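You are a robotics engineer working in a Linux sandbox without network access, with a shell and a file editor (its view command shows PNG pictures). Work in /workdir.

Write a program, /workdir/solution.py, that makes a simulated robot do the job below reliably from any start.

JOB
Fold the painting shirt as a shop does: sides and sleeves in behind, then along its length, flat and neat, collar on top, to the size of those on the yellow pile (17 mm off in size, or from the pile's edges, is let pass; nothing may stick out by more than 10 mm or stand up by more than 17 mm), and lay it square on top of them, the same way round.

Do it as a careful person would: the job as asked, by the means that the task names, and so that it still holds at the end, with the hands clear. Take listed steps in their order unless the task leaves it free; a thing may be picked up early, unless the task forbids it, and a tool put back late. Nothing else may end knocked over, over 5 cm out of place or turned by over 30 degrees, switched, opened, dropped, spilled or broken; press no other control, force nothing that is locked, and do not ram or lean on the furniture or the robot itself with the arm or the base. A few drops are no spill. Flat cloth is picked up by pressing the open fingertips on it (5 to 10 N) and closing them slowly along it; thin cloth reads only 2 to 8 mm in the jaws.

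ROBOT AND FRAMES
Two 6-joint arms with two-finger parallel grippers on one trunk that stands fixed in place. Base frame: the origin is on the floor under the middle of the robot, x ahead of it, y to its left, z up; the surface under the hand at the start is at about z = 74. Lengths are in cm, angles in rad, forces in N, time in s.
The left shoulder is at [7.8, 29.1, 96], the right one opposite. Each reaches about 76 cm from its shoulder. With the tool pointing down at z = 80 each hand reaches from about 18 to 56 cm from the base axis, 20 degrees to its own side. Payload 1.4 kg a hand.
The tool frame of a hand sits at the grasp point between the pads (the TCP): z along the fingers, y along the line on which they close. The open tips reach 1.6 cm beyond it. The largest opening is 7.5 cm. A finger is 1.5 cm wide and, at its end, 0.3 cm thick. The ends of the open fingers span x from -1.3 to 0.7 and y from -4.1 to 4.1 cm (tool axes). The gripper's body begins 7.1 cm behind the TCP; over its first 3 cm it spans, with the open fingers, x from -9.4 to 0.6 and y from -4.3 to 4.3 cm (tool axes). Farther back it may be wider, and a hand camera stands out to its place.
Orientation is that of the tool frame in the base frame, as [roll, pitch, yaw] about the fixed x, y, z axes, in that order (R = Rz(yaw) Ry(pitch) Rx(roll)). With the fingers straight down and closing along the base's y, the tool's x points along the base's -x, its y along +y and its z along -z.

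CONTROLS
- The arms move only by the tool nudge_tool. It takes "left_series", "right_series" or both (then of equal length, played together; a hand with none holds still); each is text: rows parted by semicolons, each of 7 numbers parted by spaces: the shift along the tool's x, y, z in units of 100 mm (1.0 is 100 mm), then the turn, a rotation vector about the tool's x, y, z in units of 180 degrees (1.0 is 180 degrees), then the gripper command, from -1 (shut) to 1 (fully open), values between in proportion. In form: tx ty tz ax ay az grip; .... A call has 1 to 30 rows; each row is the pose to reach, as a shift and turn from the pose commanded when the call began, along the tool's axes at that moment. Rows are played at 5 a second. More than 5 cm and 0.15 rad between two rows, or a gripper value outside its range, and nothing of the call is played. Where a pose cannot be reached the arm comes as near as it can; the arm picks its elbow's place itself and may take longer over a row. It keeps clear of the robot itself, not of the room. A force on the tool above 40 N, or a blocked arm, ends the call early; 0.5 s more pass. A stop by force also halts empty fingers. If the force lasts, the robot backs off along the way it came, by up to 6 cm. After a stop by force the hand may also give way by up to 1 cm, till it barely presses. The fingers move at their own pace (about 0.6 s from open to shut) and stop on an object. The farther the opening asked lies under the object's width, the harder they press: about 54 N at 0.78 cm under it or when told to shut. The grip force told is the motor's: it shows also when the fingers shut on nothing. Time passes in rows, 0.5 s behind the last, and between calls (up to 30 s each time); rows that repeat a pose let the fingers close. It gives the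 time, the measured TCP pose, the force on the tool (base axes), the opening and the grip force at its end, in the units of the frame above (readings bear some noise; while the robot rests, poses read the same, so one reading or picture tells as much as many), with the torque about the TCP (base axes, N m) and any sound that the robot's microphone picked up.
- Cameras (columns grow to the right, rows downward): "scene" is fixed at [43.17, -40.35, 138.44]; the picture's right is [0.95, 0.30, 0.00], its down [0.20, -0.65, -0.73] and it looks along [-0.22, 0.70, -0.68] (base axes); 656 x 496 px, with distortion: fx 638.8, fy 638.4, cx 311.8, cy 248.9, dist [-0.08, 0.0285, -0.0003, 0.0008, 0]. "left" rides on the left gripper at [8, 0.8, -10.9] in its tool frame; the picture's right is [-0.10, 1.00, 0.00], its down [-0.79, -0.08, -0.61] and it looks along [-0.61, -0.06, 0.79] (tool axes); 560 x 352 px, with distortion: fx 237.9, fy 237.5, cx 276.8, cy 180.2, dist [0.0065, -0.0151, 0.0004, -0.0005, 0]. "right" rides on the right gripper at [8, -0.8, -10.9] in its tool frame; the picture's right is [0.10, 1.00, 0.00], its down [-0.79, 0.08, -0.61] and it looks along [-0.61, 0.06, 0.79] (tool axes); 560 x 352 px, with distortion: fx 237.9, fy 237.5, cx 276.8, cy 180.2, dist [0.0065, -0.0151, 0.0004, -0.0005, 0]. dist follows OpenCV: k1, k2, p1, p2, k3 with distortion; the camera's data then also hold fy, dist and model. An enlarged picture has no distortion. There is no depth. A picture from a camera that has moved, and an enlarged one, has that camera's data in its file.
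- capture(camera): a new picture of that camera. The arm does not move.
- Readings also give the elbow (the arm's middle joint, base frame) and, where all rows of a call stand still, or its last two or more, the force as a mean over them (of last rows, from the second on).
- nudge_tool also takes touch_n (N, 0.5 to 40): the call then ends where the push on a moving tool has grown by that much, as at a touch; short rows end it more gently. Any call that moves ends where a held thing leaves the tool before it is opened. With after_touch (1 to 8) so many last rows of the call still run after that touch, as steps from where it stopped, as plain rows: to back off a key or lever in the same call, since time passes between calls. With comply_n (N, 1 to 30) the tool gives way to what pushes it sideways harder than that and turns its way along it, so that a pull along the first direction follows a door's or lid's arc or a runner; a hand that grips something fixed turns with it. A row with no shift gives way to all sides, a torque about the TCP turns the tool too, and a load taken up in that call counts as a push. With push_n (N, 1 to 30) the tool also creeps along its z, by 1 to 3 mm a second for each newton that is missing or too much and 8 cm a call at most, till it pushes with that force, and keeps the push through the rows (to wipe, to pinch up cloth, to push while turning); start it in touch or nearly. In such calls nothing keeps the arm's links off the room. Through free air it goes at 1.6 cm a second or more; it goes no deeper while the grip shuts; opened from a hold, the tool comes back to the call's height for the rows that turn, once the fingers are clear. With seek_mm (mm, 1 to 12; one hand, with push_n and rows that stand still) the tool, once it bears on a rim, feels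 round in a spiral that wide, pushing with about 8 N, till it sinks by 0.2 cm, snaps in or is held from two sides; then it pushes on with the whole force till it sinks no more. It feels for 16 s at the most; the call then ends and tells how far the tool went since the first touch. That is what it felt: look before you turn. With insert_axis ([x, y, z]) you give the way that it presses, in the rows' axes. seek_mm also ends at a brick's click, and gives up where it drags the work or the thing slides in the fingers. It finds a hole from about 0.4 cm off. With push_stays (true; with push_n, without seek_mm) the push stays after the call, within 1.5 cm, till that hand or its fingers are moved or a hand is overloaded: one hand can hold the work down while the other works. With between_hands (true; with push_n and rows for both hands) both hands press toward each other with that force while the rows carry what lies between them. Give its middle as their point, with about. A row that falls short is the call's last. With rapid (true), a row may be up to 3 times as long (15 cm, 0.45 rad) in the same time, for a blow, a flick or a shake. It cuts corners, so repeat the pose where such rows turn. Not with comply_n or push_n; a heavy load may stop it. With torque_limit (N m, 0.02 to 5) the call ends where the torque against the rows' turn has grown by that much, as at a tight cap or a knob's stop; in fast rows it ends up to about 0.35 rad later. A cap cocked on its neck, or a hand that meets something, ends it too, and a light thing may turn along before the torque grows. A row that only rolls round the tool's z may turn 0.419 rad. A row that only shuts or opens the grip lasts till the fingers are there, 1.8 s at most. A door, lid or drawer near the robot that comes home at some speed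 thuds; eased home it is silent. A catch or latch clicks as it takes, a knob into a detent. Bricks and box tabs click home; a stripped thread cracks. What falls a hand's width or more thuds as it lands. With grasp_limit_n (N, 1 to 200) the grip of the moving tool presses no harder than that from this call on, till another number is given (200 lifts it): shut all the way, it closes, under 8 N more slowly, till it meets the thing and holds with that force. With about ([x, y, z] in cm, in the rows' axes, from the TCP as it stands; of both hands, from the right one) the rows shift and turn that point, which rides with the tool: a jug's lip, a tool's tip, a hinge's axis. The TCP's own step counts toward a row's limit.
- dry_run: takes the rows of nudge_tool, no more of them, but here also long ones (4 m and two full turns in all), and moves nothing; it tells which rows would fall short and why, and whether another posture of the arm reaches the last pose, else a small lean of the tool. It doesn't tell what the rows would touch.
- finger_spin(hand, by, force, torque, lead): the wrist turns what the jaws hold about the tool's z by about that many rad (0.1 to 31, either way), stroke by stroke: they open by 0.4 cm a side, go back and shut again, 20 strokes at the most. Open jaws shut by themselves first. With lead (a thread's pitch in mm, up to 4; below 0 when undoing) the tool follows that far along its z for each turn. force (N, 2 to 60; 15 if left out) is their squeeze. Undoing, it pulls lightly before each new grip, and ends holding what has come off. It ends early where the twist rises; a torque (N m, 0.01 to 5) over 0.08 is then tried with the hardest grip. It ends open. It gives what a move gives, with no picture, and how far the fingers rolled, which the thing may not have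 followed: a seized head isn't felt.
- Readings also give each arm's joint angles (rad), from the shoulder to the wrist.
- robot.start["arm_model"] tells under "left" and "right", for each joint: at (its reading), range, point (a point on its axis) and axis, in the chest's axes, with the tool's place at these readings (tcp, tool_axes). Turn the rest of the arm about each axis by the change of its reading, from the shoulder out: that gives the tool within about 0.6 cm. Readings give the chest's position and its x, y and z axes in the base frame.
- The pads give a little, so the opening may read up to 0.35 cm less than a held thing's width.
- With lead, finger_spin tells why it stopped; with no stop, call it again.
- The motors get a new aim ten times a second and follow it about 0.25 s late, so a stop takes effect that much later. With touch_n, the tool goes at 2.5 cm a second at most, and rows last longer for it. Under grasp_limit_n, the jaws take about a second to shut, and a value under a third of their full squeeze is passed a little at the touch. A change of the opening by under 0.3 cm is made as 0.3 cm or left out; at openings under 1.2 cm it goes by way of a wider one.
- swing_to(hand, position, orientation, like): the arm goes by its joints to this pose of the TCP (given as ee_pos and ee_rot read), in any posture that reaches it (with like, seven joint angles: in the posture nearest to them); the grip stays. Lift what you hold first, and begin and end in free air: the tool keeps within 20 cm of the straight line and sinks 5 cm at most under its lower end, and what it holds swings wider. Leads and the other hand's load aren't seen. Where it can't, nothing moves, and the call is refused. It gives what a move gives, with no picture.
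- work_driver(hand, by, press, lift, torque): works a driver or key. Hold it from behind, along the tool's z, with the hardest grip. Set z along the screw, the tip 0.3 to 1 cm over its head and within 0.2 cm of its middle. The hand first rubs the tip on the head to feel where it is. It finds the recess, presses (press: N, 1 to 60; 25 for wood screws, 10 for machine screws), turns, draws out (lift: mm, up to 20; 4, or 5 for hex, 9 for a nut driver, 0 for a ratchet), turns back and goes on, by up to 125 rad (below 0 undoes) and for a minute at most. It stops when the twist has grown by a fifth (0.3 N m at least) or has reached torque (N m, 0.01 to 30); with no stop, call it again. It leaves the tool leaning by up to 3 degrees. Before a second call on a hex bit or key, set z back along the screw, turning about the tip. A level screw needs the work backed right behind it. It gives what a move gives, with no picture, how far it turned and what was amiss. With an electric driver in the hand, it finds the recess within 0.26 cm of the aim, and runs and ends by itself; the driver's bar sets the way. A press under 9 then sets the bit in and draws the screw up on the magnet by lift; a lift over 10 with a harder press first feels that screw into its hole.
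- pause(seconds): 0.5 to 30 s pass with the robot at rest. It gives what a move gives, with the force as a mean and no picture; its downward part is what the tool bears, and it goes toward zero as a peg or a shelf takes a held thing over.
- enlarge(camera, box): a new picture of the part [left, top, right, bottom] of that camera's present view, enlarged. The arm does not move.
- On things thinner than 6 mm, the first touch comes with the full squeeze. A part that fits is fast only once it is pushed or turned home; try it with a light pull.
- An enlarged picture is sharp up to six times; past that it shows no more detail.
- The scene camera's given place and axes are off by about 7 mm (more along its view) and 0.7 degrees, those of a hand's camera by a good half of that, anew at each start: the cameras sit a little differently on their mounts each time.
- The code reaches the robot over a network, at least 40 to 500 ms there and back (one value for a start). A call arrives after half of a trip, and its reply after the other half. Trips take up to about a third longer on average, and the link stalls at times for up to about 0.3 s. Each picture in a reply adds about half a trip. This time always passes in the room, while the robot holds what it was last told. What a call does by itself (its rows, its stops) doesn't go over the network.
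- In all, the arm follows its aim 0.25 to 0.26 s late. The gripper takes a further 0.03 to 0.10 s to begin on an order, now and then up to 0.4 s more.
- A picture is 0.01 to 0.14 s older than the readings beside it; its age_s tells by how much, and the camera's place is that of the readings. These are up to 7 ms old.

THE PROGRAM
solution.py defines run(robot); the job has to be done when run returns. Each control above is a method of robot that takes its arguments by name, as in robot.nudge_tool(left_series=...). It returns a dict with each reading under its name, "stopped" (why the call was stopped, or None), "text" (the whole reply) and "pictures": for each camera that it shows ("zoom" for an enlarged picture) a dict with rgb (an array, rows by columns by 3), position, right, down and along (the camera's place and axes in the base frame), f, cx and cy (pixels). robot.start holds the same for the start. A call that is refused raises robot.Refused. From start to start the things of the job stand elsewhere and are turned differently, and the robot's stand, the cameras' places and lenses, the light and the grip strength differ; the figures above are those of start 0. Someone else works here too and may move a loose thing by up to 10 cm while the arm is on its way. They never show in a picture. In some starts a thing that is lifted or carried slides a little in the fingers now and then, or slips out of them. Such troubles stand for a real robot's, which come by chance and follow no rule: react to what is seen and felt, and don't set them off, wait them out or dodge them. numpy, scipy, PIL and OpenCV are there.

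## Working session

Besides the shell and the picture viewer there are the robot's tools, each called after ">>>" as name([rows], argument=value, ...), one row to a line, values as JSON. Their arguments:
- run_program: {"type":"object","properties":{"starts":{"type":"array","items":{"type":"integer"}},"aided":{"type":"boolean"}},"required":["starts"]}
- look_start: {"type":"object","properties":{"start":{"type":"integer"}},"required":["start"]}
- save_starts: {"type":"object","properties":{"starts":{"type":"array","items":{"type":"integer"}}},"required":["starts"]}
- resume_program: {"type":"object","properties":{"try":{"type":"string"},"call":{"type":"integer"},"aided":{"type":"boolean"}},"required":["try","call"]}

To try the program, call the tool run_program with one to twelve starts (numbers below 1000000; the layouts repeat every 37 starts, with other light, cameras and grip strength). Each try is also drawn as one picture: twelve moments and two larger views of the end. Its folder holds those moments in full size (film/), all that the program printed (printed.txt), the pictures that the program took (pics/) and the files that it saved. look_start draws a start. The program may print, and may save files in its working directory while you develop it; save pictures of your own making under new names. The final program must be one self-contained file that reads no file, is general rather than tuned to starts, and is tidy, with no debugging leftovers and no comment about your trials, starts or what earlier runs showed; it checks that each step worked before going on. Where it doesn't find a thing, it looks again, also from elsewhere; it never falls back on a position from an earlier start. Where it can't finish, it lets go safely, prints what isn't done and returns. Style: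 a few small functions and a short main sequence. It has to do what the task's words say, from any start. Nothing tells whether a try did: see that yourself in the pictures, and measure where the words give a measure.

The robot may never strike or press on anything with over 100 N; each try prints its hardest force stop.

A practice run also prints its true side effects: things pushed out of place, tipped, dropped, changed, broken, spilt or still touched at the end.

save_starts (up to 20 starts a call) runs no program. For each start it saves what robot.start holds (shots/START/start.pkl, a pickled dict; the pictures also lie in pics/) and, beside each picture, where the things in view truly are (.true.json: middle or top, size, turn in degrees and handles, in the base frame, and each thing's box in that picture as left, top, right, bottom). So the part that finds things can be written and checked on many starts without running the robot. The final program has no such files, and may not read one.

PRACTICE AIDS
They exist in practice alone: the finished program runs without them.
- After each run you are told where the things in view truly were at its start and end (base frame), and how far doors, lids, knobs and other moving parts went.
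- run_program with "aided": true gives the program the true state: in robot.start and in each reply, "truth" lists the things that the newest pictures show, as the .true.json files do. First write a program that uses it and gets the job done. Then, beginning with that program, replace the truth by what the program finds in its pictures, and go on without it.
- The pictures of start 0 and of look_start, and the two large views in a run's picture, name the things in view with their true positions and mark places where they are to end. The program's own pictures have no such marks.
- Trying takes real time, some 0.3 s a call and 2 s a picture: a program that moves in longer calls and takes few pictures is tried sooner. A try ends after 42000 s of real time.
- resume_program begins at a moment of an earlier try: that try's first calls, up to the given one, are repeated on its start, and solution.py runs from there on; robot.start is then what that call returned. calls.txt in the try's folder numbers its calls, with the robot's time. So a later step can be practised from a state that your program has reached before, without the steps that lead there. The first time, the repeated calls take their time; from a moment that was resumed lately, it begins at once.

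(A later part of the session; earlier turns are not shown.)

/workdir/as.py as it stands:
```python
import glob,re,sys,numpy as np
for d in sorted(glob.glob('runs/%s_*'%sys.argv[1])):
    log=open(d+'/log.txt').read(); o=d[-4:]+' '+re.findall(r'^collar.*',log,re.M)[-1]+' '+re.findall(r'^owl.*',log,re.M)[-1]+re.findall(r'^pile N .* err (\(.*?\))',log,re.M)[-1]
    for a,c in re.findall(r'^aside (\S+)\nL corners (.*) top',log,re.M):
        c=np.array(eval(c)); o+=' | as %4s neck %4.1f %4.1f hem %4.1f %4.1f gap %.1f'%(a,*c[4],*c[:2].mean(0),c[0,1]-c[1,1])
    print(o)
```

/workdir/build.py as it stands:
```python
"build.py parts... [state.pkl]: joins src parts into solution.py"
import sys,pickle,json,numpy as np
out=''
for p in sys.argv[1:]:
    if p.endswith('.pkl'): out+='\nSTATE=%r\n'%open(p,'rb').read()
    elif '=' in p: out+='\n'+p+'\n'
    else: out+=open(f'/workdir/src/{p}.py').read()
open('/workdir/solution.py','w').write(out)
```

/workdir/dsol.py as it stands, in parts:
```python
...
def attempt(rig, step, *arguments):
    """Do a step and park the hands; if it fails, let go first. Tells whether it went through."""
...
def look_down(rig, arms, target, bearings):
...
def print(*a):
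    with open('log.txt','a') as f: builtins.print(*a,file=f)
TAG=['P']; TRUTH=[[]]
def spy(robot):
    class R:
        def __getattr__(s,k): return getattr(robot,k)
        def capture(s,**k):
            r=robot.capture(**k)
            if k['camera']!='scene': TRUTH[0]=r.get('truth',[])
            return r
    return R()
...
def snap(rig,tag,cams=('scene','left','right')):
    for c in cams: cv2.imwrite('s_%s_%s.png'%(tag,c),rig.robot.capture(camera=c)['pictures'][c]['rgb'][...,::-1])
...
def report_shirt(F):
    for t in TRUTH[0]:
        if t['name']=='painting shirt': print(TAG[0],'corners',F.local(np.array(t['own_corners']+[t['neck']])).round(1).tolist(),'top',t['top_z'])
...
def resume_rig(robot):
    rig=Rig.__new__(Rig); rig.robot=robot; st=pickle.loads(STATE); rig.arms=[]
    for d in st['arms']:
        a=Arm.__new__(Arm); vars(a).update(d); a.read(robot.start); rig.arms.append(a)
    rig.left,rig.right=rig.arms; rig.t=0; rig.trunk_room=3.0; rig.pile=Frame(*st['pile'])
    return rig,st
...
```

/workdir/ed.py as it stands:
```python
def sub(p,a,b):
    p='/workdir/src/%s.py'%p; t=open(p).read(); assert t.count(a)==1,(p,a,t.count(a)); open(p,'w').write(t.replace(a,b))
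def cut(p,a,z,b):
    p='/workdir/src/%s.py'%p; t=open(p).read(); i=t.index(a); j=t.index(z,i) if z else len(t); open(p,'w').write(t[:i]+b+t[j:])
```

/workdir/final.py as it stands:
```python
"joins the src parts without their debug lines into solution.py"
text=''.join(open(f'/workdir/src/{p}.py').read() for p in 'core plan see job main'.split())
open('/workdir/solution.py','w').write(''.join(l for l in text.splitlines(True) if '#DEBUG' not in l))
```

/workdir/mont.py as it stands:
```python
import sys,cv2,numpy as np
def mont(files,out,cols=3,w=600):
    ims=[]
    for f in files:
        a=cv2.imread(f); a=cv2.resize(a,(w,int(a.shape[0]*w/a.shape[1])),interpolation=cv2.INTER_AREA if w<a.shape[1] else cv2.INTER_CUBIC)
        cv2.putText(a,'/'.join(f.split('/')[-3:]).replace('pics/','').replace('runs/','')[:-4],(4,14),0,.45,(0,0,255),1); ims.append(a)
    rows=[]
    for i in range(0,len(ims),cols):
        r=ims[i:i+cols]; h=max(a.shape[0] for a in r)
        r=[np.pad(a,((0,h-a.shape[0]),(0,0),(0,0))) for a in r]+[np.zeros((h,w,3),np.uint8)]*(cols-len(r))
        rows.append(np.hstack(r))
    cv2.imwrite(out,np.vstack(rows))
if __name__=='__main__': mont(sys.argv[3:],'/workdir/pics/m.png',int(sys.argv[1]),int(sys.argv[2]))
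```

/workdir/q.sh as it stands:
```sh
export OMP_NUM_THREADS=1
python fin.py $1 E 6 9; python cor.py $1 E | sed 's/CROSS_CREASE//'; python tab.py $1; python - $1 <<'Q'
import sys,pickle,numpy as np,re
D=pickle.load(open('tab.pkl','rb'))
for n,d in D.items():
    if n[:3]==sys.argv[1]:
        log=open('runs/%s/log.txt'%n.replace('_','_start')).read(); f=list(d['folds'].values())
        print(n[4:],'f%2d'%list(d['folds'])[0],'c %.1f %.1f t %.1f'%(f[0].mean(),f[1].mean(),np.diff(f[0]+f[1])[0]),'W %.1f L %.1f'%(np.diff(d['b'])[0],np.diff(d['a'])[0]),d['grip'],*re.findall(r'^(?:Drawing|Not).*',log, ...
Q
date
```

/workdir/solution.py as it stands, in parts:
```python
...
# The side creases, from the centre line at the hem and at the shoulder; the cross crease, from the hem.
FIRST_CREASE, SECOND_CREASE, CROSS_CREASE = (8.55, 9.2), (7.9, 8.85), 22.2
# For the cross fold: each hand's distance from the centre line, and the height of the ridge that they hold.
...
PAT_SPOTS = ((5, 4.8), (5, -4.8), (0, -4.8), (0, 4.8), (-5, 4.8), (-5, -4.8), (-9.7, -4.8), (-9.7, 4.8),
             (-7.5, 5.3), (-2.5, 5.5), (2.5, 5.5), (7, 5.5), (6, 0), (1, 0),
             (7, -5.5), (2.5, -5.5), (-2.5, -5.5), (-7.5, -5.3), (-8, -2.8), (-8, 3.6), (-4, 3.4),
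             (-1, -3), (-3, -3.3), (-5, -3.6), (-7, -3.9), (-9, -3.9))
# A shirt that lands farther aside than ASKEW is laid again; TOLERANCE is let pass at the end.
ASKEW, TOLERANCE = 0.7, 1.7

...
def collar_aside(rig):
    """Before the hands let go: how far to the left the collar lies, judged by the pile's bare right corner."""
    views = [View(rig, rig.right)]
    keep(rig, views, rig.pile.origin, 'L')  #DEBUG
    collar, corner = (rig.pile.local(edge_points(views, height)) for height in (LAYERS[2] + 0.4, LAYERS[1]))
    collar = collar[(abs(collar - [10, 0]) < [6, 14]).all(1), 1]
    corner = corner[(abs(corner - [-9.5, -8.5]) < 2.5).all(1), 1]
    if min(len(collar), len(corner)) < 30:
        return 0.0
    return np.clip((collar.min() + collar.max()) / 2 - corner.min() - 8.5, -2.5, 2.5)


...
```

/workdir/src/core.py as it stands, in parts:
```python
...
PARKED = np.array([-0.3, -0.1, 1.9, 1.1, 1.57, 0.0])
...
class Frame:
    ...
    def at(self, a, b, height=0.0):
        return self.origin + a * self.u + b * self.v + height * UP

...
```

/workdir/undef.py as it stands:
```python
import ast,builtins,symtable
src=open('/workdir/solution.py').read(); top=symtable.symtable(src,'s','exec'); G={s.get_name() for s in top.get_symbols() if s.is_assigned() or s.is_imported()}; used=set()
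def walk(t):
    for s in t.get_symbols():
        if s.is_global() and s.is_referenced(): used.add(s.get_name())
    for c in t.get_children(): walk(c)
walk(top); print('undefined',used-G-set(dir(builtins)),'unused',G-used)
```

View /workdir/pics/M.png

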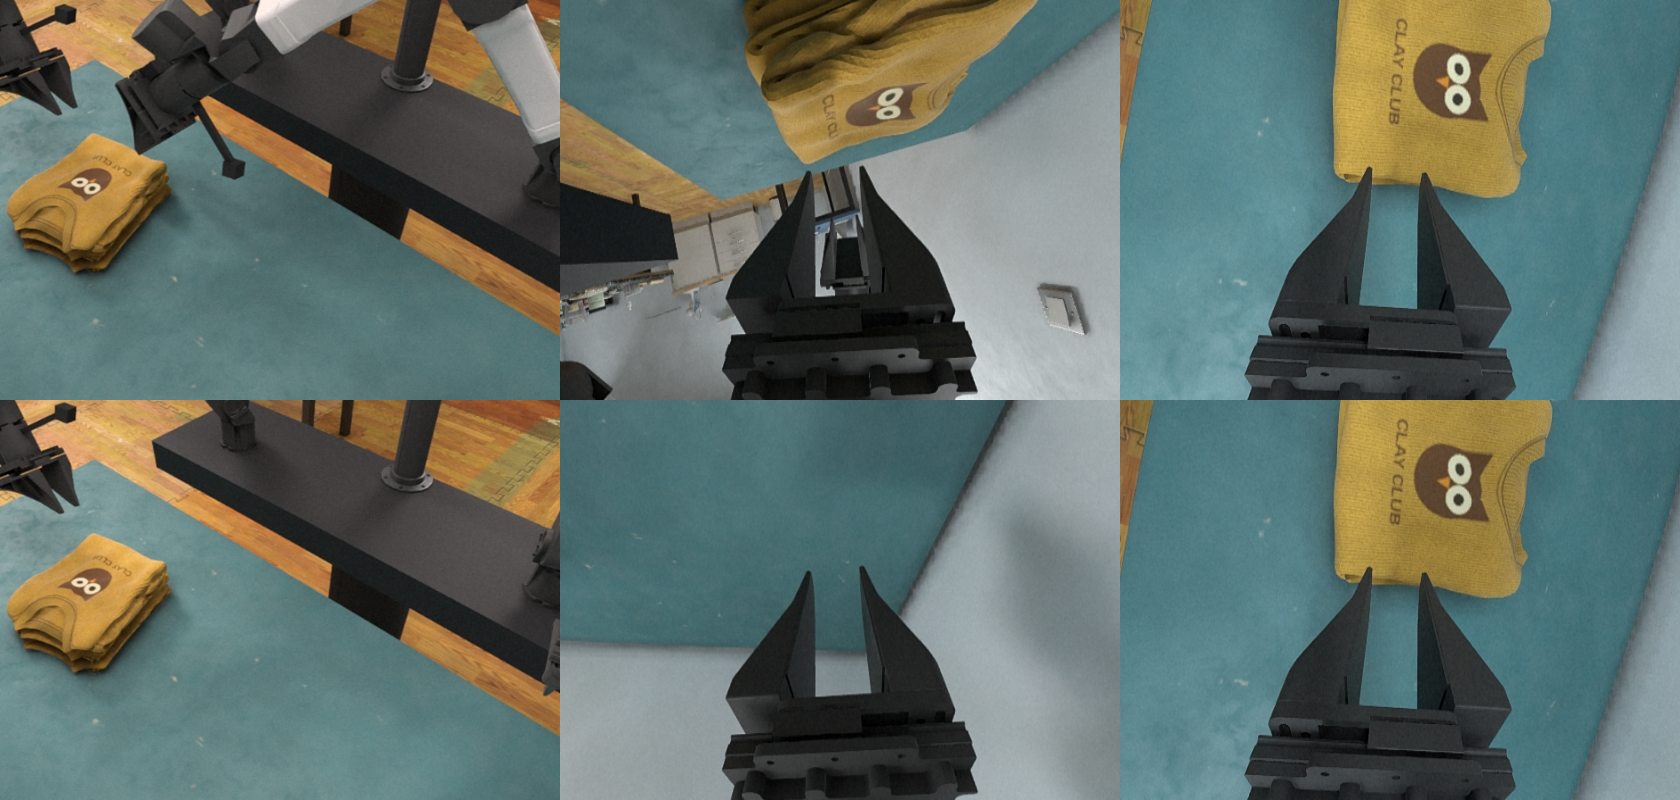

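```bash
cd /workdir && cat > src/r4.py <<'E'

def watching(robot,rigs):
    class R:
        n=0
        def __getattr__(s,k): return getattr(robot,k)
        def nudge_tool(s,**k):
            r=robot.nudge_tool(**k); R.n+=1; rig=rigs[0]
            print('n',R.n,r['t'],r['right_ee_pos'],r['right_ft_force'])
            snap(rig,'p%02d'%R.n,('scene','right')); report_shirt(rig.pile)
            return r
    return R()
def run(robot):
    rigs=[]; robot=watching(spy(robot),rigs); rig,st=resume_rig(robot); rigs.append(rig)
    for a in rig.arms: a.aim=PARKED; a.opening=3
    snap(rig,'p00',('scene','right'))
    attempt(rig,pat)
    TAG[0]='C'; look_down(rig,[rig.right],rig.pile.at(0,0,5),(.7,-.7)); report_shirt(rig.pile)
E
python build.py core plan see job main dbg r4 runs/066_start5154/state_N.pkl 'V={}'; python -c "import solution"
```

```text
(no output)
```

>>> resume_program(try="066_start5154", call=143, aided=true)

```text
start 5154: the program ran to its end; ended at 267 s after 43 calls; force stops 0; side effects: sh pile was pushed out of place; picture: runs/068_start5154/film.png
truly, at the start (base frame, cm): painting shirt middle [46.8, 12.1, 74.2], its own corners (two of the hem, then the upper outer ends) [[21.6, 25.5, 74.2], [26.1, -7.5, 74.2], [61.6, -11.4, 74.3], [54.8, 38.6, 74.3]], the middle of its top edge [66.9, 14.8, 74.2], 100% lying open; folded painting shirt middle [49.5, -32.7, 77.1], turned -78.0 degrees; folded painting shirt middle [50.6, -31.5, 75.0], turned -81.0 degrees
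truly, at the end (base frame, cm): painting shirt middle [46.1, -23.9, 79.3], its own corners (two of the hem, then the upper outer ends) [[54.8, -16.3, 78.4], [54.8, -23.7, 79.0], [48.9, -19.2, 79.4], [50.4, -28.7, 79.0]], the middle of its top edge [57.0, -21.9, 78.3], 27% lying open; folded painting shirt middle [46.5, -24.0, 77.1], turned -75.0 degrees; folded painting shirt middle [47.5, -23.0, 75.0], turned -76.0 degrees
```

```bash
cd /workdir && d=runs/068_start5154; cat $d/log.txt; python mont.py 4 420 $d/s_p0[0-9]_scene.png runs/066_start5154/film/10_247s.png runs/066_start5154/film/11*.png; grep -n "pile " runs/066_start5154/log.txt
```

```text
plan 1 0.0 0.1 14 0.0 gap False
n 1 199.1 [30.73, -37.51, 98.11] [3.3, -1.4, 2.7]
P corners [[8.7, 5.9], [6.5, -1.3], [2.6, 4.6], [1.7, -5.0], [8.5, 0.2]] top 81.7
n 2 207.8 [48.56, -28.46, 85.59] [1.0, -0.4, -1.9]
P corners [[9.1, 5.9], [7.2, -1.2], [2.8, 4.6], [1.8, -5.1], [9.2, 0.2]] top 81.5
n 3 214.6 [42.18, -29.91, 80.69] [-1.8, 0.2, 5.0]
P corners [[9.1, 5.9], [7.3, -1.2], [2.8, 4.6], [1.8, -5.1], [9.1, 0.1]] top 81.2
n 4 221.5 [37.31, -21.25, 80.53] [1.1, -0.3, 7.5]
P corners [[9.1, 5.9], [7.3, -1.2], [2.9, 4.6], [1.8, -5.1], [9.2, 0.2]] top 81.0
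n 5 228.4 [52.0, -17.07, 82.0] [-5.3, -1.0, -1.2]
P corners [[9.5, 5.9], [7.3, -1.2], [3.0, 4.7], [1.9, -5.1], [9.6, -0.0]] top 81.0
n 6 235.2 [54.8, -27.44, 82.1] [-6.9, -1.2, 1.1]
P corners [[9.5, 5.9], [7.4, -1.2], [3.0, 4.7], [1.9, -5.1], [10.1, 0.0]] top 80.9
n 7 242.1 [41.27, -31.02, 85.65] [0.5, 0.7, -1.7]
P corners [[9.5, 5.9], [7.5, -1.2], [3.0, 4.7], [2.0, -4.9], [10.1, -0.1]] top 80.9
n 8 248.9 [44.49, -24.27, 86.12] [-6.6, -1.3, -0.9]
P corners [[9.5, 5.9], [7.5, -1.2], [3.0, 4.7], [2.0, -4.9], [10.1, -0.1]] top 80.9
n 9 255.8 [40.0, -29.52, 82.44] [0.0, 0.1, 1.5]
P corners [[9.5, 5.9], [7.5, -1.2], [3.0, 4.7], [2.0, -4.9], [10.1, -0.1]] top 80.9
n 10 260.1 [39.48, -30.0, 91.12] [0.6, 0.5, -2.4]
P corners [[9.5, 5.9], [7.5, -1.2], [3.0, 4.7], [2.0, -4.9], [10.1, -0.1]] top 80.9
n 11 262.5 [30.64, -37.65, 98.16] [-0.9, 0.1, -1.4]
C corners [[9.5, 5.9], [7.5, -1.2], [3.0, 4.7], [2.0, -4.9], [10.1, -0.1]] top 80.9
C corners [[9.5, 5.9], [7.5, -1.2], [3.0, 4.7], [2.0, -4.9], [10.1, -0.1]] top 80.9
5:pile P (50.1 -33.3 12) miss 0.13 err (0.5 -0.7 -0) lower (1.3 0.9 -3)
6:pile P (50.1 -33.3 12) miss 0.11 err (0.5 -0.7 -0) lower (1.3 0.9 -3)
24:pile N (50.2 -33.3 12) miss 0.12 err (0.6 -0.7 -0) lower (1.3 0.9 -3)
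34:pile N (47.2 -24.5 15) miss 0.16 err (0.6 -0.7 0) lower (1.2 0.7 -1)
56:The pile with the shirt on it measures 25.3 by 22.1 cm.
```

View /workdir/pics/m.png

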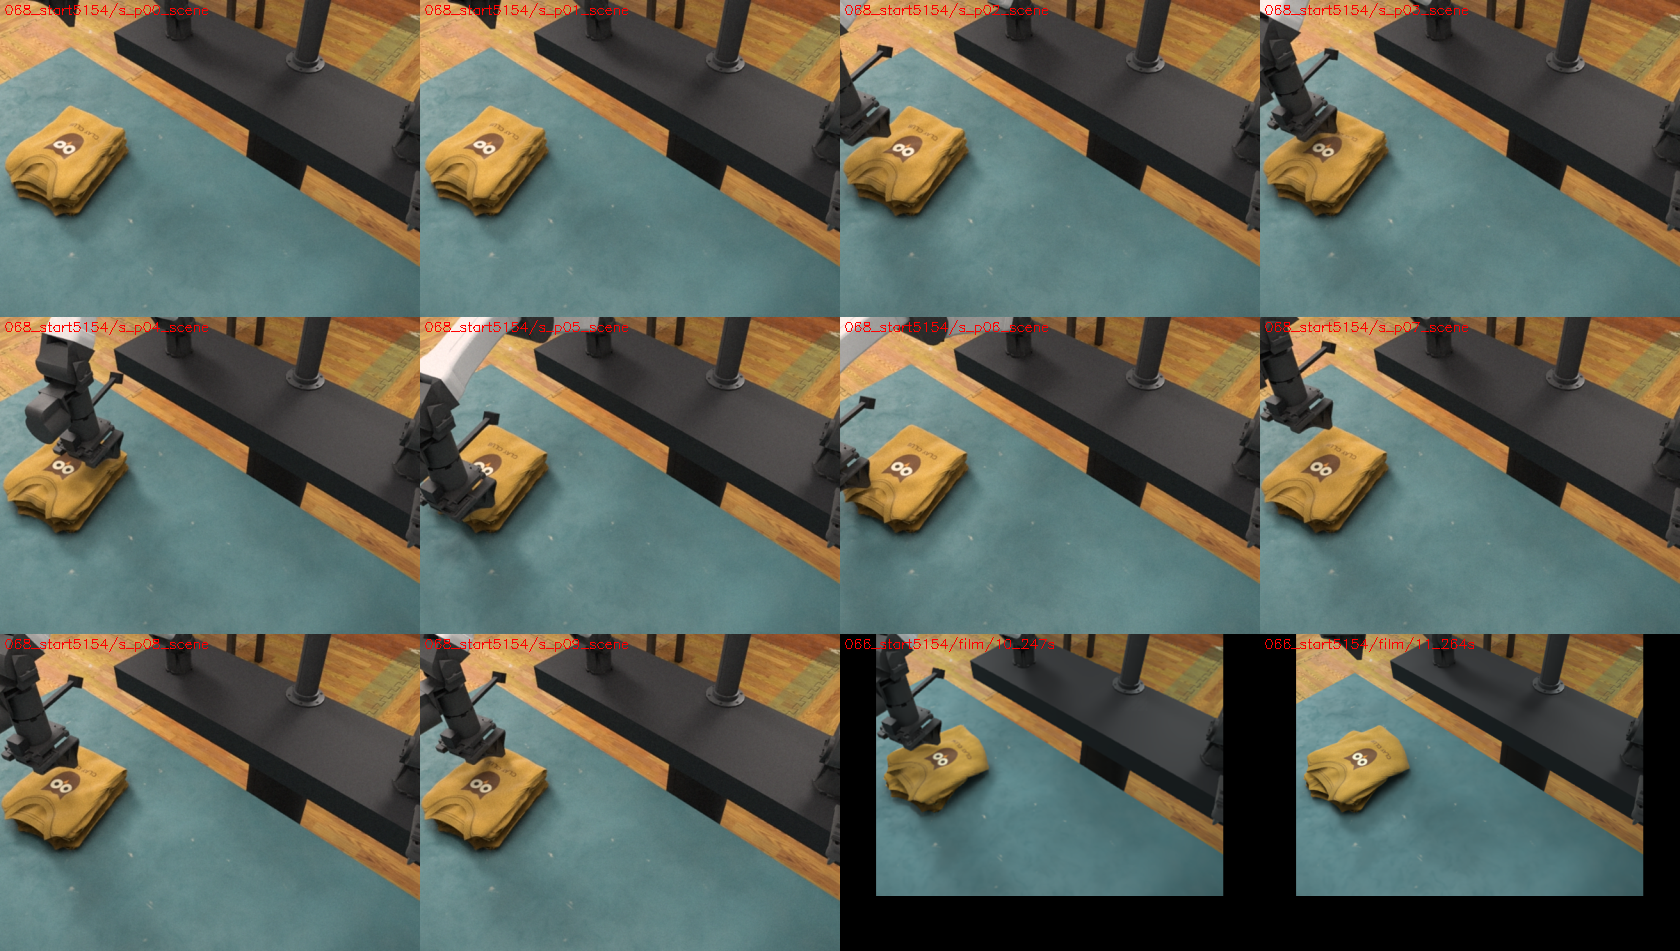

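```bash
cd /workdir && cat > src/r5.py <<'E'

def run(robot):
    robot=spy(robot); rig,st=resume_rig(robot); print(robot.start['text'])
    snap(rig,'p00',('scene','right')); report_shirt(rig.pile)
E
python build.py core plan see job main dbg r5 runs/066_start5154/state_N.pkl 'V={}'; python -c "import solution"
```

```text
(no output)
```

>>> resume_program(try="066_start5154", call=148, aided=true)

```text
start 5154: the program ran to its end; ended at 221 s after 2 calls; force stops 0; side effects: sh pile was pushed out of place; sh tee is still touched; picture: runs/069_start5154/film.png
truly, at the start (base frame, cm): painting shirt middle [46.8, 12.1, 74.2], its own corners (two of the hem, then the upper outer ends) [[21.6, 25.5, 74.2], [26.1, -7.5, 74.2], [61.6, -11.4, 74.3], [54.8, 38.6, 74.3]], the middle of its top edge [66.9, 14.8, 74.2], 100% lying open; folded painting shirt middle [49.5, -32.7, 77.1], turned -78.0 degrees; folded painting shirt middle [50.6, -31.5, 75.0], turned -81.0 degrees
truly, at the end (base frame, cm): painting shirt middle [45.9, -23.9, 79.3], its own corners (two of the hem, then the upper outer ends) [[54.4, -16.4, 78.3], [54.5, -23.7, 78.8], [48.7, -19.3, 79.5], [50.3, -28.8, 79.1]], the middle of its top edge [56.4, -21.8, 78.5], 27% lying open; folded painting shirt middle [46.5, -24.0, 77.1], turned -75.0 degrees; folded painting shirt middle [47.5, -23.0, 75.0], turned -76.0 degrees
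```

>>> resume_program(try="066_start5154", call=151, aided=true)

```text
start 5154: the program ran to its end; ended at 241 s after 2 calls; force stops 0; side effects: sh pile was pushed out of place; sh tee is still touched; picture: runs/070_start5154/film.png
truly, at the start (base frame, cm): painting shirt middle [46.8, 12.1, 74.2], its own corners (two of the hem, then the upper outer ends) [[21.6, 25.5, 74.2], [26.1, -7.5, 74.2], [61.6, -11.4, 74.3], [54.8, 38.6, 74.3]], the middle of its top edge [66.9, 14.8, 74.2], 100% lying open; folded painting shirt middle [49.5, -32.7, 77.1], turned -78.0 degrees; folded painting shirt middle [50.6, -31.5, 75.0], turned -81.0 degrees
truly, at the end (base frame, cm): painting shirt middle [46.2, -23.9, 79.8], its own corners (two of the hem, then the upper outer ends) [[54.9, -16.3, 78.6], [54.7, -23.7, 78.8], [48.9, -19.3, 79.4], [50.5, -28.6, 79.1]], the middle of its top edge [57.1, -21.8, 78.3], 26% lying open; folded painting shirt middle [46.5, -24.0, 77.1], turned -75.0 degrees; folded painting shirt middle [47.5, -23.0, 75.0], turned -76.0 degrees
```

```bash
cd /workdir && d=runs/070_start5154; cat $d/log.txt; python - <<'E'
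import cv2,numpy as np
d='/workdir/runs/070_start5154/'
a=cv2.imread(d+'s_p00_scene.png')[90:350,0:260]; b=cv2.imread(d+'s_p00_right.png')
cv2.imwrite('/workdir/pics/M.png',np.hstack([cv2.resize(a,(704,704),interpolation=cv2.INTER_CUBIC),cv2.resize(b,(1120,704),interpolation=cv2.INTER_CUBIC)]))
E
```

```text
t: 240.4
left_ee_pos: [31.08, 37.71, 98.17]
left_ee_rot: [3.141, 0.246, -2.852]
left_ft_force: [1.4, 0.8, 0.4]
left_wrist_torque: [0.01, -0.09, -0.08]
left_grip_width: 2.96
left_finger_force: 0.1
left_joint angles: [-0.298, -0.098, 0.0, 1.899, 1.094, 1.567, -0.009]
left_elbow: [5.41, 29.8, 122.3]
right_ee_pos: [41.31, -31.02, 85.61]
right_ee_rot: [3.105, -0.022, -2.916]
right_ft_force: [-0.4, 0.4, -2.3]
right_wrist_torque: [0.05, -0.11, -0.05]
right_grip_width: 4.96
right_finger_force: 0.0
right_joint angles: [-0.014, 0.585, 0.0, 1.571, 1.018, 1.541, -0.239]
right_elbow: [22.6, -30.2, 117.98]
right joints allow a turn about the tool's z of: [2.443, -1.745]
chest position: [-0.01, -0.01, 96.01]
chest axes: [[1.0, 0.0, 0.0], [0.0, 1.0, 0.0], [0.0, 0.0, 1.0]]
P corners [[9.6, 5.9], [7.4, -1.2], [3.0, 4.6], [2.1, -4.8], [10.2, -0.0]] top 85.1
```

View /workdir/pics/M.png

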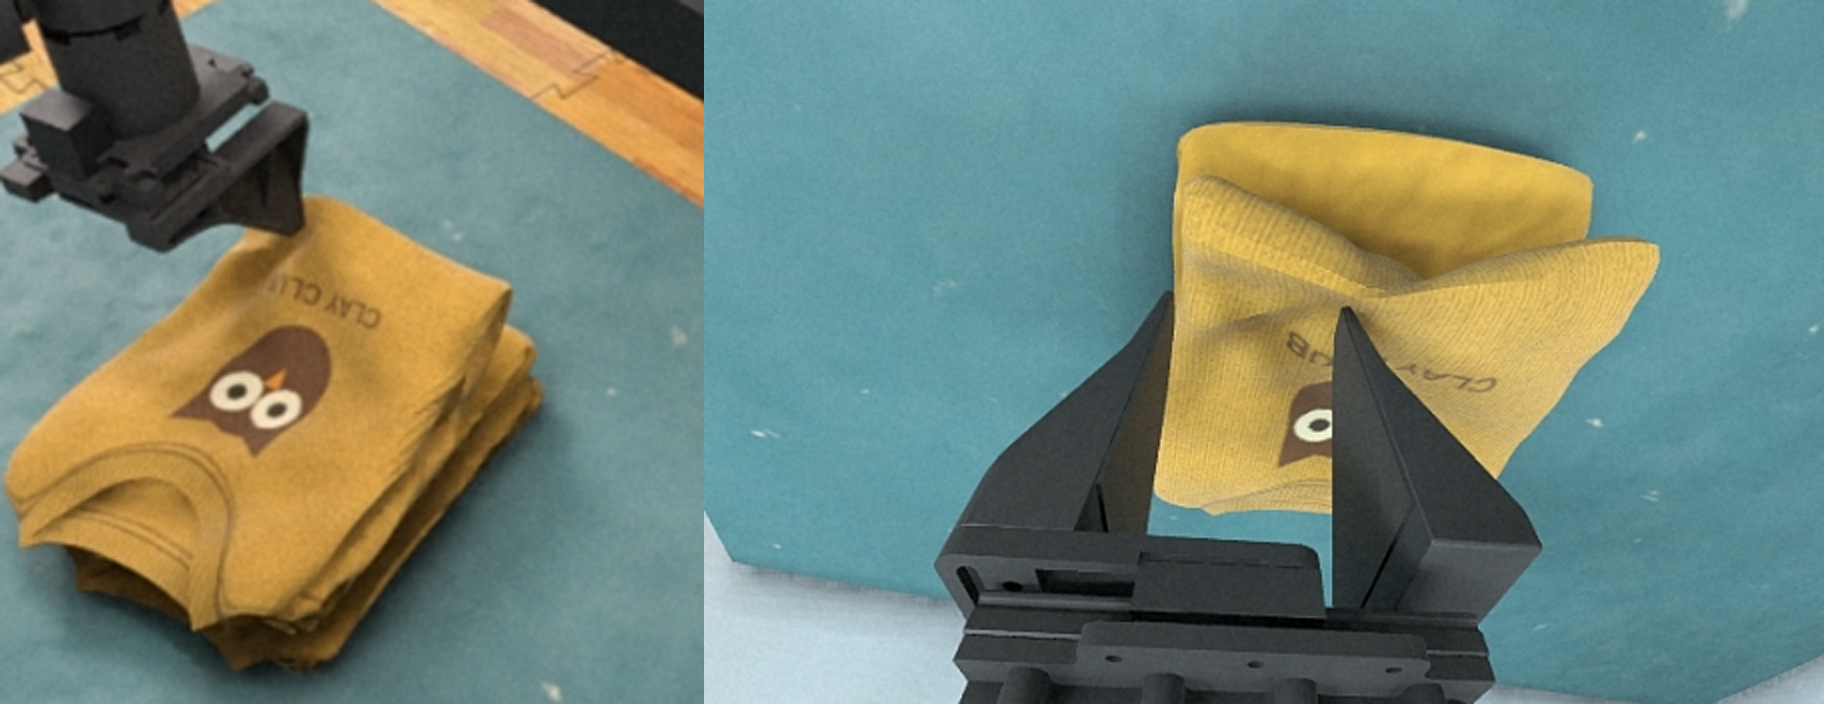

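```bash
cd /workdir && cat > src/r5.py <<'E'

def run(robot):
    robot=spy(robot); rig,st=resume_rig(robot)
    for w in (5,5.4,5.8,6.3,6.9,7.5):
        r=robot.nudge_tool(right_series='0 0 0 0 0 0 %.3f'%(2*w/7.5-1)); print(w,r['t'],r['right_grip_width'])
        snap(rig,'p%d'%(10*w),('right',)); report_shirt(rig.pile)
E
python build.py core plan see job main dbg r5 runs/066_start5154/state_N.pkl 'V={}'; python -c "import solution"
```

```text
(no output)
```

>>> resume_program(try="066_start5154", call=151, aided=true)

```text
start 5154: the program ran to its end; ended at 247 s after 12 calls; force stops 0; side effects: sh pile was pushed out of place; sh tee is still touched; picture: runs/071_start5154/film.png
truly, at the start (base frame, cm): painting shirt middle [46.8, 12.1, 74.2], its own corners (two of the hem, then the upper outer ends) [[21.6, 25.5, 74.2], [26.1, -7.5, 74.2], [61.6, -11.4, 74.3], [54.8, 38.6, 74.3]], the middle of its top edge [66.9, 14.8, 74.2], 100% lying open; folded painting shirt middle [49.5, -32.7, 77.1], turned -78.0 degrees; folded painting shirt middle [50.6, -31.5, 75.0], turned -81.0 degrees
truly, at the end (base frame, cm): painting shirt middle [46.2, -23.8, 79.8], its own corners (two of the hem, then the upper outer ends) [[54.9, -16.3, 78.6], [54.7, -23.7, 78.8], [48.9, -19.2, 79.4], [50.4, -28.6, 79.1]], the middle of its top edge [57.1, -21.8, 78.3], 25% lying open; folded painting shirt middle [46.5, -24.0, 77.1], turned -75.0 degrees; folded painting shirt middle [47.5, -23.0, 75.0], turned -76.0 degrees
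```

```bash
cd /workdir && d=runs/071_start5154; cat $d/log.txt; python mont.py 3 560 $d/s_p*_right.png
```

```text
5 241.2 4.96
P corners [[9.6, 5.9], [7.4, -1.2], [3.0, 4.6], [2.1, -4.8], [10.2, -0.0]] top 85.1
5.4 242.3 5.37
P corners [[9.6, 5.9], [7.4, -1.2], [3.0, 4.6], [2.0, -4.8], [10.2, -0.0]] top 85.1
5.8 243.4 5.75
P corners [[9.6, 5.9], [7.4, -1.2], [3.0, 4.6], [2.0, -4.8], [10.2, -0.0]] top 85.3
6.3 244.3 6.26
P corners [[9.6, 5.9], [7.4, -1.2], [3.0, 4.6], [2.0, -4.8], [10.2, -0.0]] top 85.3
6.9 245.4 6.87
P corners [[9.6, 5.9], [7.4, -1.2], [3.0, 4.7], [2.0, -4.8], [10.2, -0.0]] top 85.2
7.5 246.6 7.45
P corners [[9.6, 5.9], [7.4, -1.2], [3.0, 4.7], [2.0, -4.8], [10.2, -0.0]] top 85.3
```

View /workdir/pics/m.png

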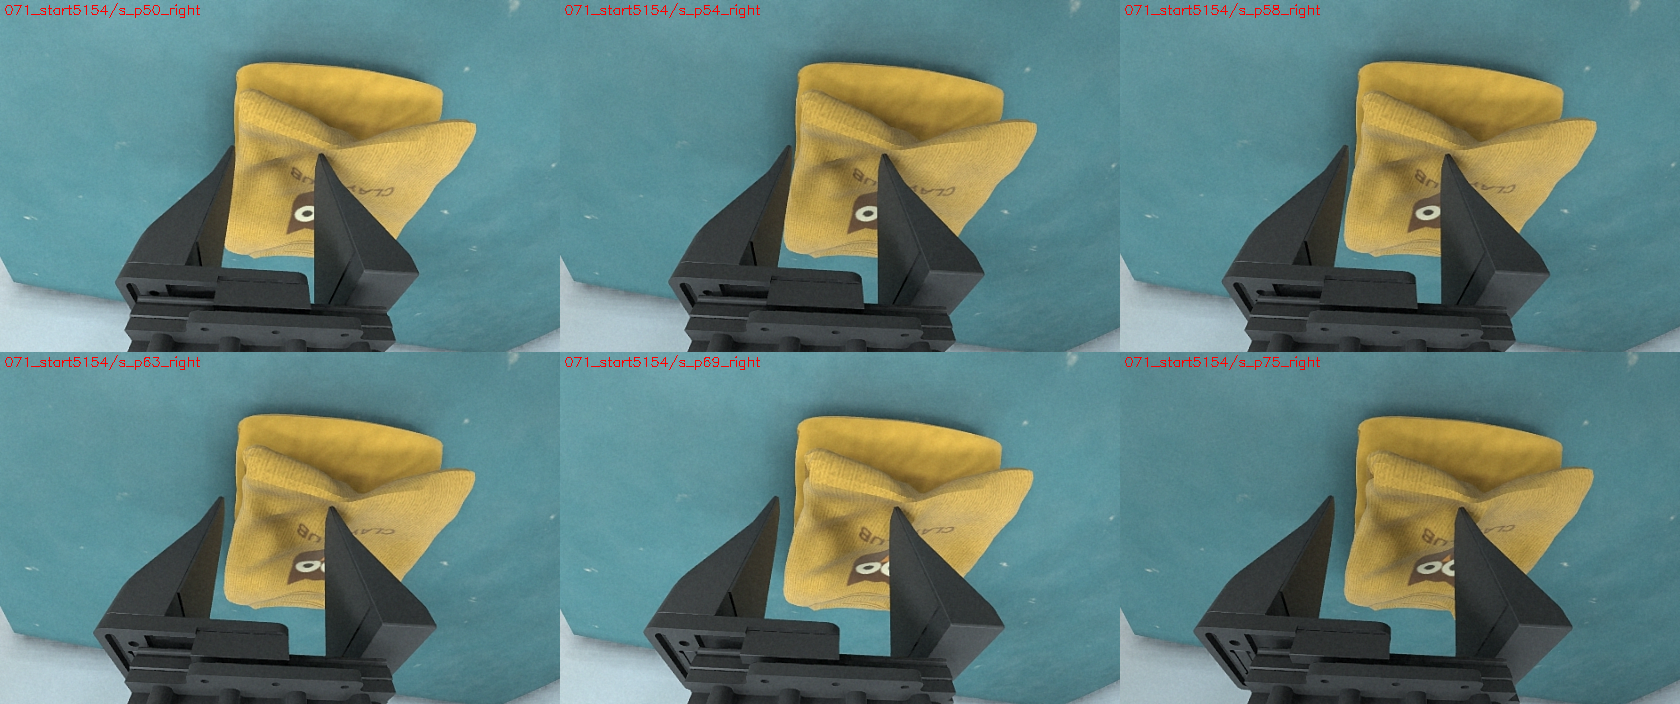

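```bash
cd /workdir && python as.py 066; python as.py 065; grep -n "goal = rig.pile" runs/065_start*/solution.py | head -1; bash q.sh 066; cat cor.py
```

```text
5154 collar 309 0.3 10.6 owl [ 0.3 -0.4](0.6 -0.7 0) | as -0.9 neck  9.3 -1.1 hem  7.1  0.4 gap 7.3 | as  0.1 neck  9.0 -0.3 hem  8.1  1.8 gap 7.1
5155 collar 275 -0.7 5.8 owl [ 0.7 -0.5](-0.5 -0.2 1) | as  0.4 neck  9.9 -0.3 hem  6.7  0.1 gap 8.2
5156 collar 296 0.7 -1.5 owl [ 0.3 -0.5](-0.0 -0.1 1) | as  0.3 neck  8.8  0.1 hem  7.9  0.4 gap 3.5
5157 collar 263 -0.8 -3.1 owl [ 1.1 -1.1](-1.0 -0.3 1) | as  0.6 neck  9.0  0.1 hem  8.6  1.5 gap 3.6
5158 collar 316 -0.1 4.7 owl [ 0.1 -0.5](-0.5 -0.4 1) | as -0.5 neck  8.6 -2.2 hem  7.6 -0.6 gap 6.4
5159 collar 274 -0.8 0.4 owl [ 0.5 -0.9](-0.9 -0.4 0) | as  0.6 neck  8.8  0.5 hem  7.8 -0.2 gap 3.1
5160 collar 305 -0.1 -1.0 owl [ 0.7 -1. ](-0.5 0.4 2) | as  0.7 neck  9.0 -0.8 hem  7.3  2.0 gap 7.9
5161 collar 288 -0.8 4.2 owl [ 1.  -0.6](-0.2 0.4 2) | as -0.5 neck  7.5 -1.3 hem  6.5 -0.6 gap 6.2
5162 collar 294 -0.3 3.8 owl [ 0.2 -0.7](0.2 -0.1 1) | as -0.0 neck  8.8 -0.4 hem  8.0  0.7 gap 6.2
5163 collar 287 -0.4 -2.3 owl [ 0.3 -0.8](-1.0 -0.3 1) | as  0.6 neck  8.8  0.8 hem  8.2  0.1 gap 5.5
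5164 collar 265 -1.0 11.3 owl [ 0.4 -0.3](-0.5 -0.7 1) | as -0.8 neck  8.5  0.0 hem  7.1 -0.1 gap 5.6 | as -0.3 neck  8.8  1.0 hem  7.5  0.8 gap 5.7
5165 collar 299 -0.2 4.7 owl [ 0.4 -0.6](-0.7 0.0 1) | as -0.0 neck  8.2  0.1 hem  7.0 -1.9 gap 4.0
5110 collar 120 -1.1 -7.3 owl [ 0.  -0.5](-0.9 0.2 1) | as  1.0 neck  9.0  0.9 hem  8.8  0.6 gap 6.3 | as  1.0 neck  9.6  0.7 hem  9.4  0.2 gap 5.9
5143 collar 151 -0.0 -0.8 owl [ 0.5 -0.6](-0.3 0.1 2) | as -0.9 neck  8.8 -2.1 hem  7.9 -0.2 gap 5.0 | as -0.2 neck  8.6 -1.5 hem  7.8  0.1 gap 4.5
5144 collar 38 -0.7 0.6 owl [ 0.6 -0.5](-0.3 -0.4 0) | as -2.5 neck  8.6 -0.5 hem  8.2  0.2 gap 7.0 | as  2.0 neck  8.9  1.6 hem  8.7  2.1 gap 6.3
5145 collar 39 -1.0 2.1 owl [ 0.6 -0.4](-0.8 -0.2 1) | as  0.7 neck  8.3  0.9 hem  8.1  1.3 gap 5.0 | as -0.3 neck  8.1  1.5 hem  8.5  1.0 gap 4.3
5146 collar 45 0.6 0.9 owl [ 0.2 -0.3](0.1 0.1 1) | as  0.8 neck  8.7  1.1 hem  7.5 -0.2 gap 6.0 | as -0.3 neck  9.0  0.1 hem  8.1 -0.9 gap 5.0
5147 collar 222 -0.5 3.7 owl [-0.  -0.7](-0.8 0.5 1) | as  0.5 neck  9.5  1.0 hem  8.7 -1.0 gap 6.5 | as  0.0 neck  9.6  0.2 hem  9.2 -1.2 gap 7.1
5148 collar 187 -1.2 1.6 owl [ 0.6 -0.5](-0.4 -0.1 1) | as  0.0 neck  7.7 -0.3 hem  7.8 -1.4 gap 3.1 | as -0.5 neck  8.3 -0.5 hem  8.0 -1.1 gap 2.7
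5149 collar 176 -0.4 -1.6 owl [ 0.5 -0.7](-1.2 -0.1 1) | as -2.5 neck  9.6 -0.9 hem  7.2  1.8 gap 6.9 | as  1.7 neck  9.5  1.3 hem  7.5  5.0 gap 6.9
5150 collar 29 -0.5 -0.1 owl [ 0.2 -0.3](-0.5 -0.2 1) | as  0.4 neck  8.4  1.2 hem  8.0 -0.2 gap 6.0 | as  0.0 neck  8.6  0.4 hem  8.4  0.2 gap 5.7
5151 collar 42 -0.5 -1.9 owl [ 0.6 -0.4](-0.7 -0.1 0) | as  0.0 neck  8.0  0.1 hem  5.8 -0.2 gap 2.4 | as -0.0 neck  8.8 -0.1 hem  7.7 -0.1 gap 2.0
5152 collar 188 0.2 5.6 owl [ 0.4 -0.5](-1.1 0.1 2) | as -0.1 neck  8.4 -0.2 hem  7.8 -1.2 gap 2.0 | as  0.0 neck  8.6 -0.3 hem  7.8 -0.9 gap 1.5
5153 collar 38 0.2 -2.8 owl [ 0.4 -0.5](0.4 0.0 2) | as  0.0 neck  7.9 -0.7 hem  7.4  0.0 gap 5.8 | as -0.3 neck  8.1 -0.5 hem  7.6  0.3 gap 4.4
runs/065_start5110/solution.py:1019:    goal = rig.pile.moved(-10.3, 0.65 - 0.25 * aside, -0.022 - 0.45 * turned - 0.025 * aside).moved(10.3, 0)
5154 fold  -7.2 12.5 -13.6  -0.9 | top 11.4  6.8  5.0  -9.3 | hem  10   4   6  -2 | sl  4  5 -0 -4 | n  8.8 -1.6 | H 3.2 None
5155 fold  -9.9  8.8  -9.7  -9.2 | top  9.9  8.5 10.1  -9.4 | hem   9   4   6  -4 | sl  2  5  2 -6 | n 10.8 -0.5 | H 3.1 None
5156 fold -10.2  8.5 -10.9  -7.4 | top  9.8  8.7 10.1  -8.2 | hem   9   2   9  -1 | sl  2  3  3 -6 | n 10.4 -0.3 | H 3.0 None
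5157 fold -10.0  8.6  -9.9  -8.4 | top  9.3  8.9 10.3  -8.2 | hem  10   3   9  -1 | sl  3  4  3 -6 | n 10.0 -0.1 | H 2.8 None
5158 fold -10.1  8.9 -11.4  -8.1 | top  9.8  7.7  8.5 -10.3 | hem   9   3   8  -4 | sl  2  3  3 -4 | n  9.7 -2.4 | H 2.8 None
5159 fold  -9.8  8.7  -9.6  -7.4 | top  8.9  9.9 10.6  -7.5 | hem   9   2   8  -1 | sl  3  3  2 -3 | n 10.4  1.3 | H 3.4 None
5160 fold -10.9  8.6 -10.8  -8.3 | top  7.8 11.2  9.4  -9.6 | hem   7   6   8  -2 | sl  4  5  3 -0 | n  9.9 -1.5 | H 3.3 None
5161 fold  -9.9  8.8 -11.7  -8.4 | top  9.8  6.3  8.5  -9.8 | hem   8   2   7  -4 | sl  1  3  1 -6 | n  8.8 -1.9 | H 3.3 None
5162 fold -10.4  8.9 -10.9  -8.7 | top  8.2  9.3  9.3  -9.6 | hem   9   4   9  -2 | sl  2  5  2 -4 | n  9.6 -0.6 | H 2.8 None
5163 fold -10.4  8.4  -9.5  -8.7 | top  9.2  9.3  8.7  -9.3 | hem   9   3   9  -3 | sl  4  4  3 -4 | n  9.9  0.7 | H 3.3 None
5164 fold -10.6  7.9 -10.8  -8.4 | top  9.4  8.8  9.5  -9.2 | hem  10   4   7  -2 | sl  4  6  2 -6 | n 10.1  0.8 | H 2.7 None
5165 fold -10.1  9.0 -10.3  -8.2 | top 10.1  8.1  9.7  -9.3 | hem   8   0   8  -4 | sl  3  4  2 -6 | n 10.2 -0.3 | H 2.9 None
avg fold -10.0  9.0 -10.8  -7.7 | top  9.5  8.6  9.2  -9.1 | hem   9   3   8  -3 | sl  3  4  2 -5 | n  9.9 -0.5 | H 3.0
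 sd fold   0.9  1.1   1.1   2.1 | top  0.9  1.3  1.4   0.8 | hem   1   1   1   1 | sl  1  1  1  2 | n  0.6  1.1 | H 0.2
272
5154 f 1 c 8.0 9.1 t -1.9 W 22.1 L 25.3 (0.68, 0.65) Not done: folding the shirt onto the pile; the shirt reaches too far over the pile's edges.
5155 f 1 c 8.7 8.4 t -0.9 W 18.7 L 22.7 (0.7, 0.7)
5156 f 1 c 8.1 8.4 t 0.5 W 18.3 L 22.4 (0.7, 0.85)
5157 f 1 c 8.4 8.5 t 0.1 W 18.7 L 22.6 (0.66, 0.85)
5158 f 1 c 8.4 9.5 t -0.4 W 20.5 L 22.8 (0.7, 0.7)
5159 f 1 c 8.4 7.9 t -0.6 W 18.6 L 23.0 (0.67, 0.7)
5160 f 1 c 9.7 8.1 t 0.9 W 21.1 L 22.5 (0.74, 0.67) Not done: folding the shirt onto the pile; the shirt reaches too far over the pile's edges.
5161 f 1 c 7.6 9.2 t -1.0 W 19.8 L 22.9 (0.73, 0.65)
5162 f 1 c 9.4 8.3 t 0.8 W 19.3 L 21.8 (0.67, 0.67)
5163 f-1 c 8.8 7.8 t -0.0 W 18.9 L 21.9 (0.7, 0.73)
5164 f 1 c 8.7 8.4 t -0.2 W 19.2 L 22.8 (0.66, 0.82)
5165 f 1 c 8.4 8.4 t 0.9 W 18.6 L 22.4 (0.72, 0.68)
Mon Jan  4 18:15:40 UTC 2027
"cor.py RUN TAG: true corners of the packet in the true top slab's frame"
import sys,glob,pickle,numpy as np, dsol as s
from itertools import chain
allv=[]
for f in sorted(glob.glob(f'/workdir/runs/{sys.argv[1]}_*/views_{sys.argv[2]}.pkl')):
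    T=pickle.load(open(f,'rb'))[0][1]['truth']; t=[t for t in T if t['name']=='painting shirt'][0]
    p=max([t for t in T if t['name'].startswith('folded')],key=lambda t:t['centre'][2]); F=s.Frame(*p['centre'][:2],np.radians(p['yaw']+90))
    c=F.local(np.array(t['corners'])); c=c[np.argsort(np.arctan2(c[:,1],c[:,0]))][[3,0,2,1]]; o=F.local(np.array(t['own_corners']+[t['neck']]))
    v=np.r_[c.ravel(),o.ravel(),t['top_z']-78.2]; allv.append(v)
    fm=lambda v:'fold %5.1f %4.1f %5.1f %5.1f | top %4.1f %4.1f %4.1f %5.1f | hem %3.0f %3.0f %3.0f %3.0f | sl %2.0f %2.0f %2.0f %2.0f | n %4.1f %4.1f | H %.1f'%tuple(v)
    print('%3s'%f.split('/')[-2].split('start')[1],fm(v),open(f.rsplit('/',1)[0]+'/log.txt').readline().strip().replace("'",'').replace(' ','')[:22])
print('avg',fm(np.mean(allv,0))); print(' sd',fm(np.std(allv,0)))
```

View /workdir/pics/C.png

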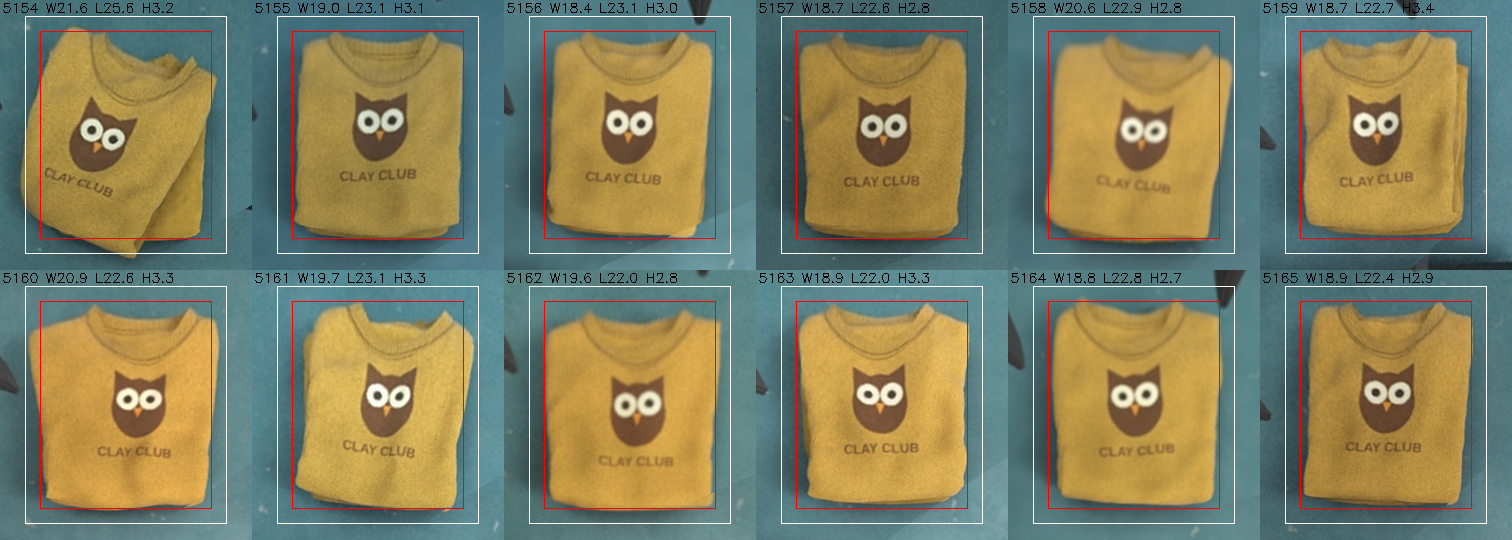

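```bash
cd /workdir && python - <<'E'
from ed import *
sub('core','(8.55, 9.2), (7.9, 8.85), 22.2','(8.5, 9.0), (7.85, 8.65), 22.2')
sub('core','(-7.5, 5.3), (-2.5, 5.5)','(-7.5, 4.9), (-2.5, 5.5)')
sub('core','(-7.5, -5.3)','(-7.5, -4.8)')
sub('core','ASKEW, TOLERANCE = 0.7, 1.7','ASKEW, TOLERANCE = 0.6, 1.7')
sub('job','0.65 - 0.25 * aside, -0.022 - 0.45 * turned - 0.025 * aside','0.5 - 0.25 * aside, -0.014 - 0.28 * turned - 0.035 * aside')
sub('job','corner.min() - 8.5','corner.min() - 8.7')
E
python final.py && python -c "import solution" && python undef.py; wc -l solution.py
```

```text
undefined set() unused {'run'}
1203 solution.py
```

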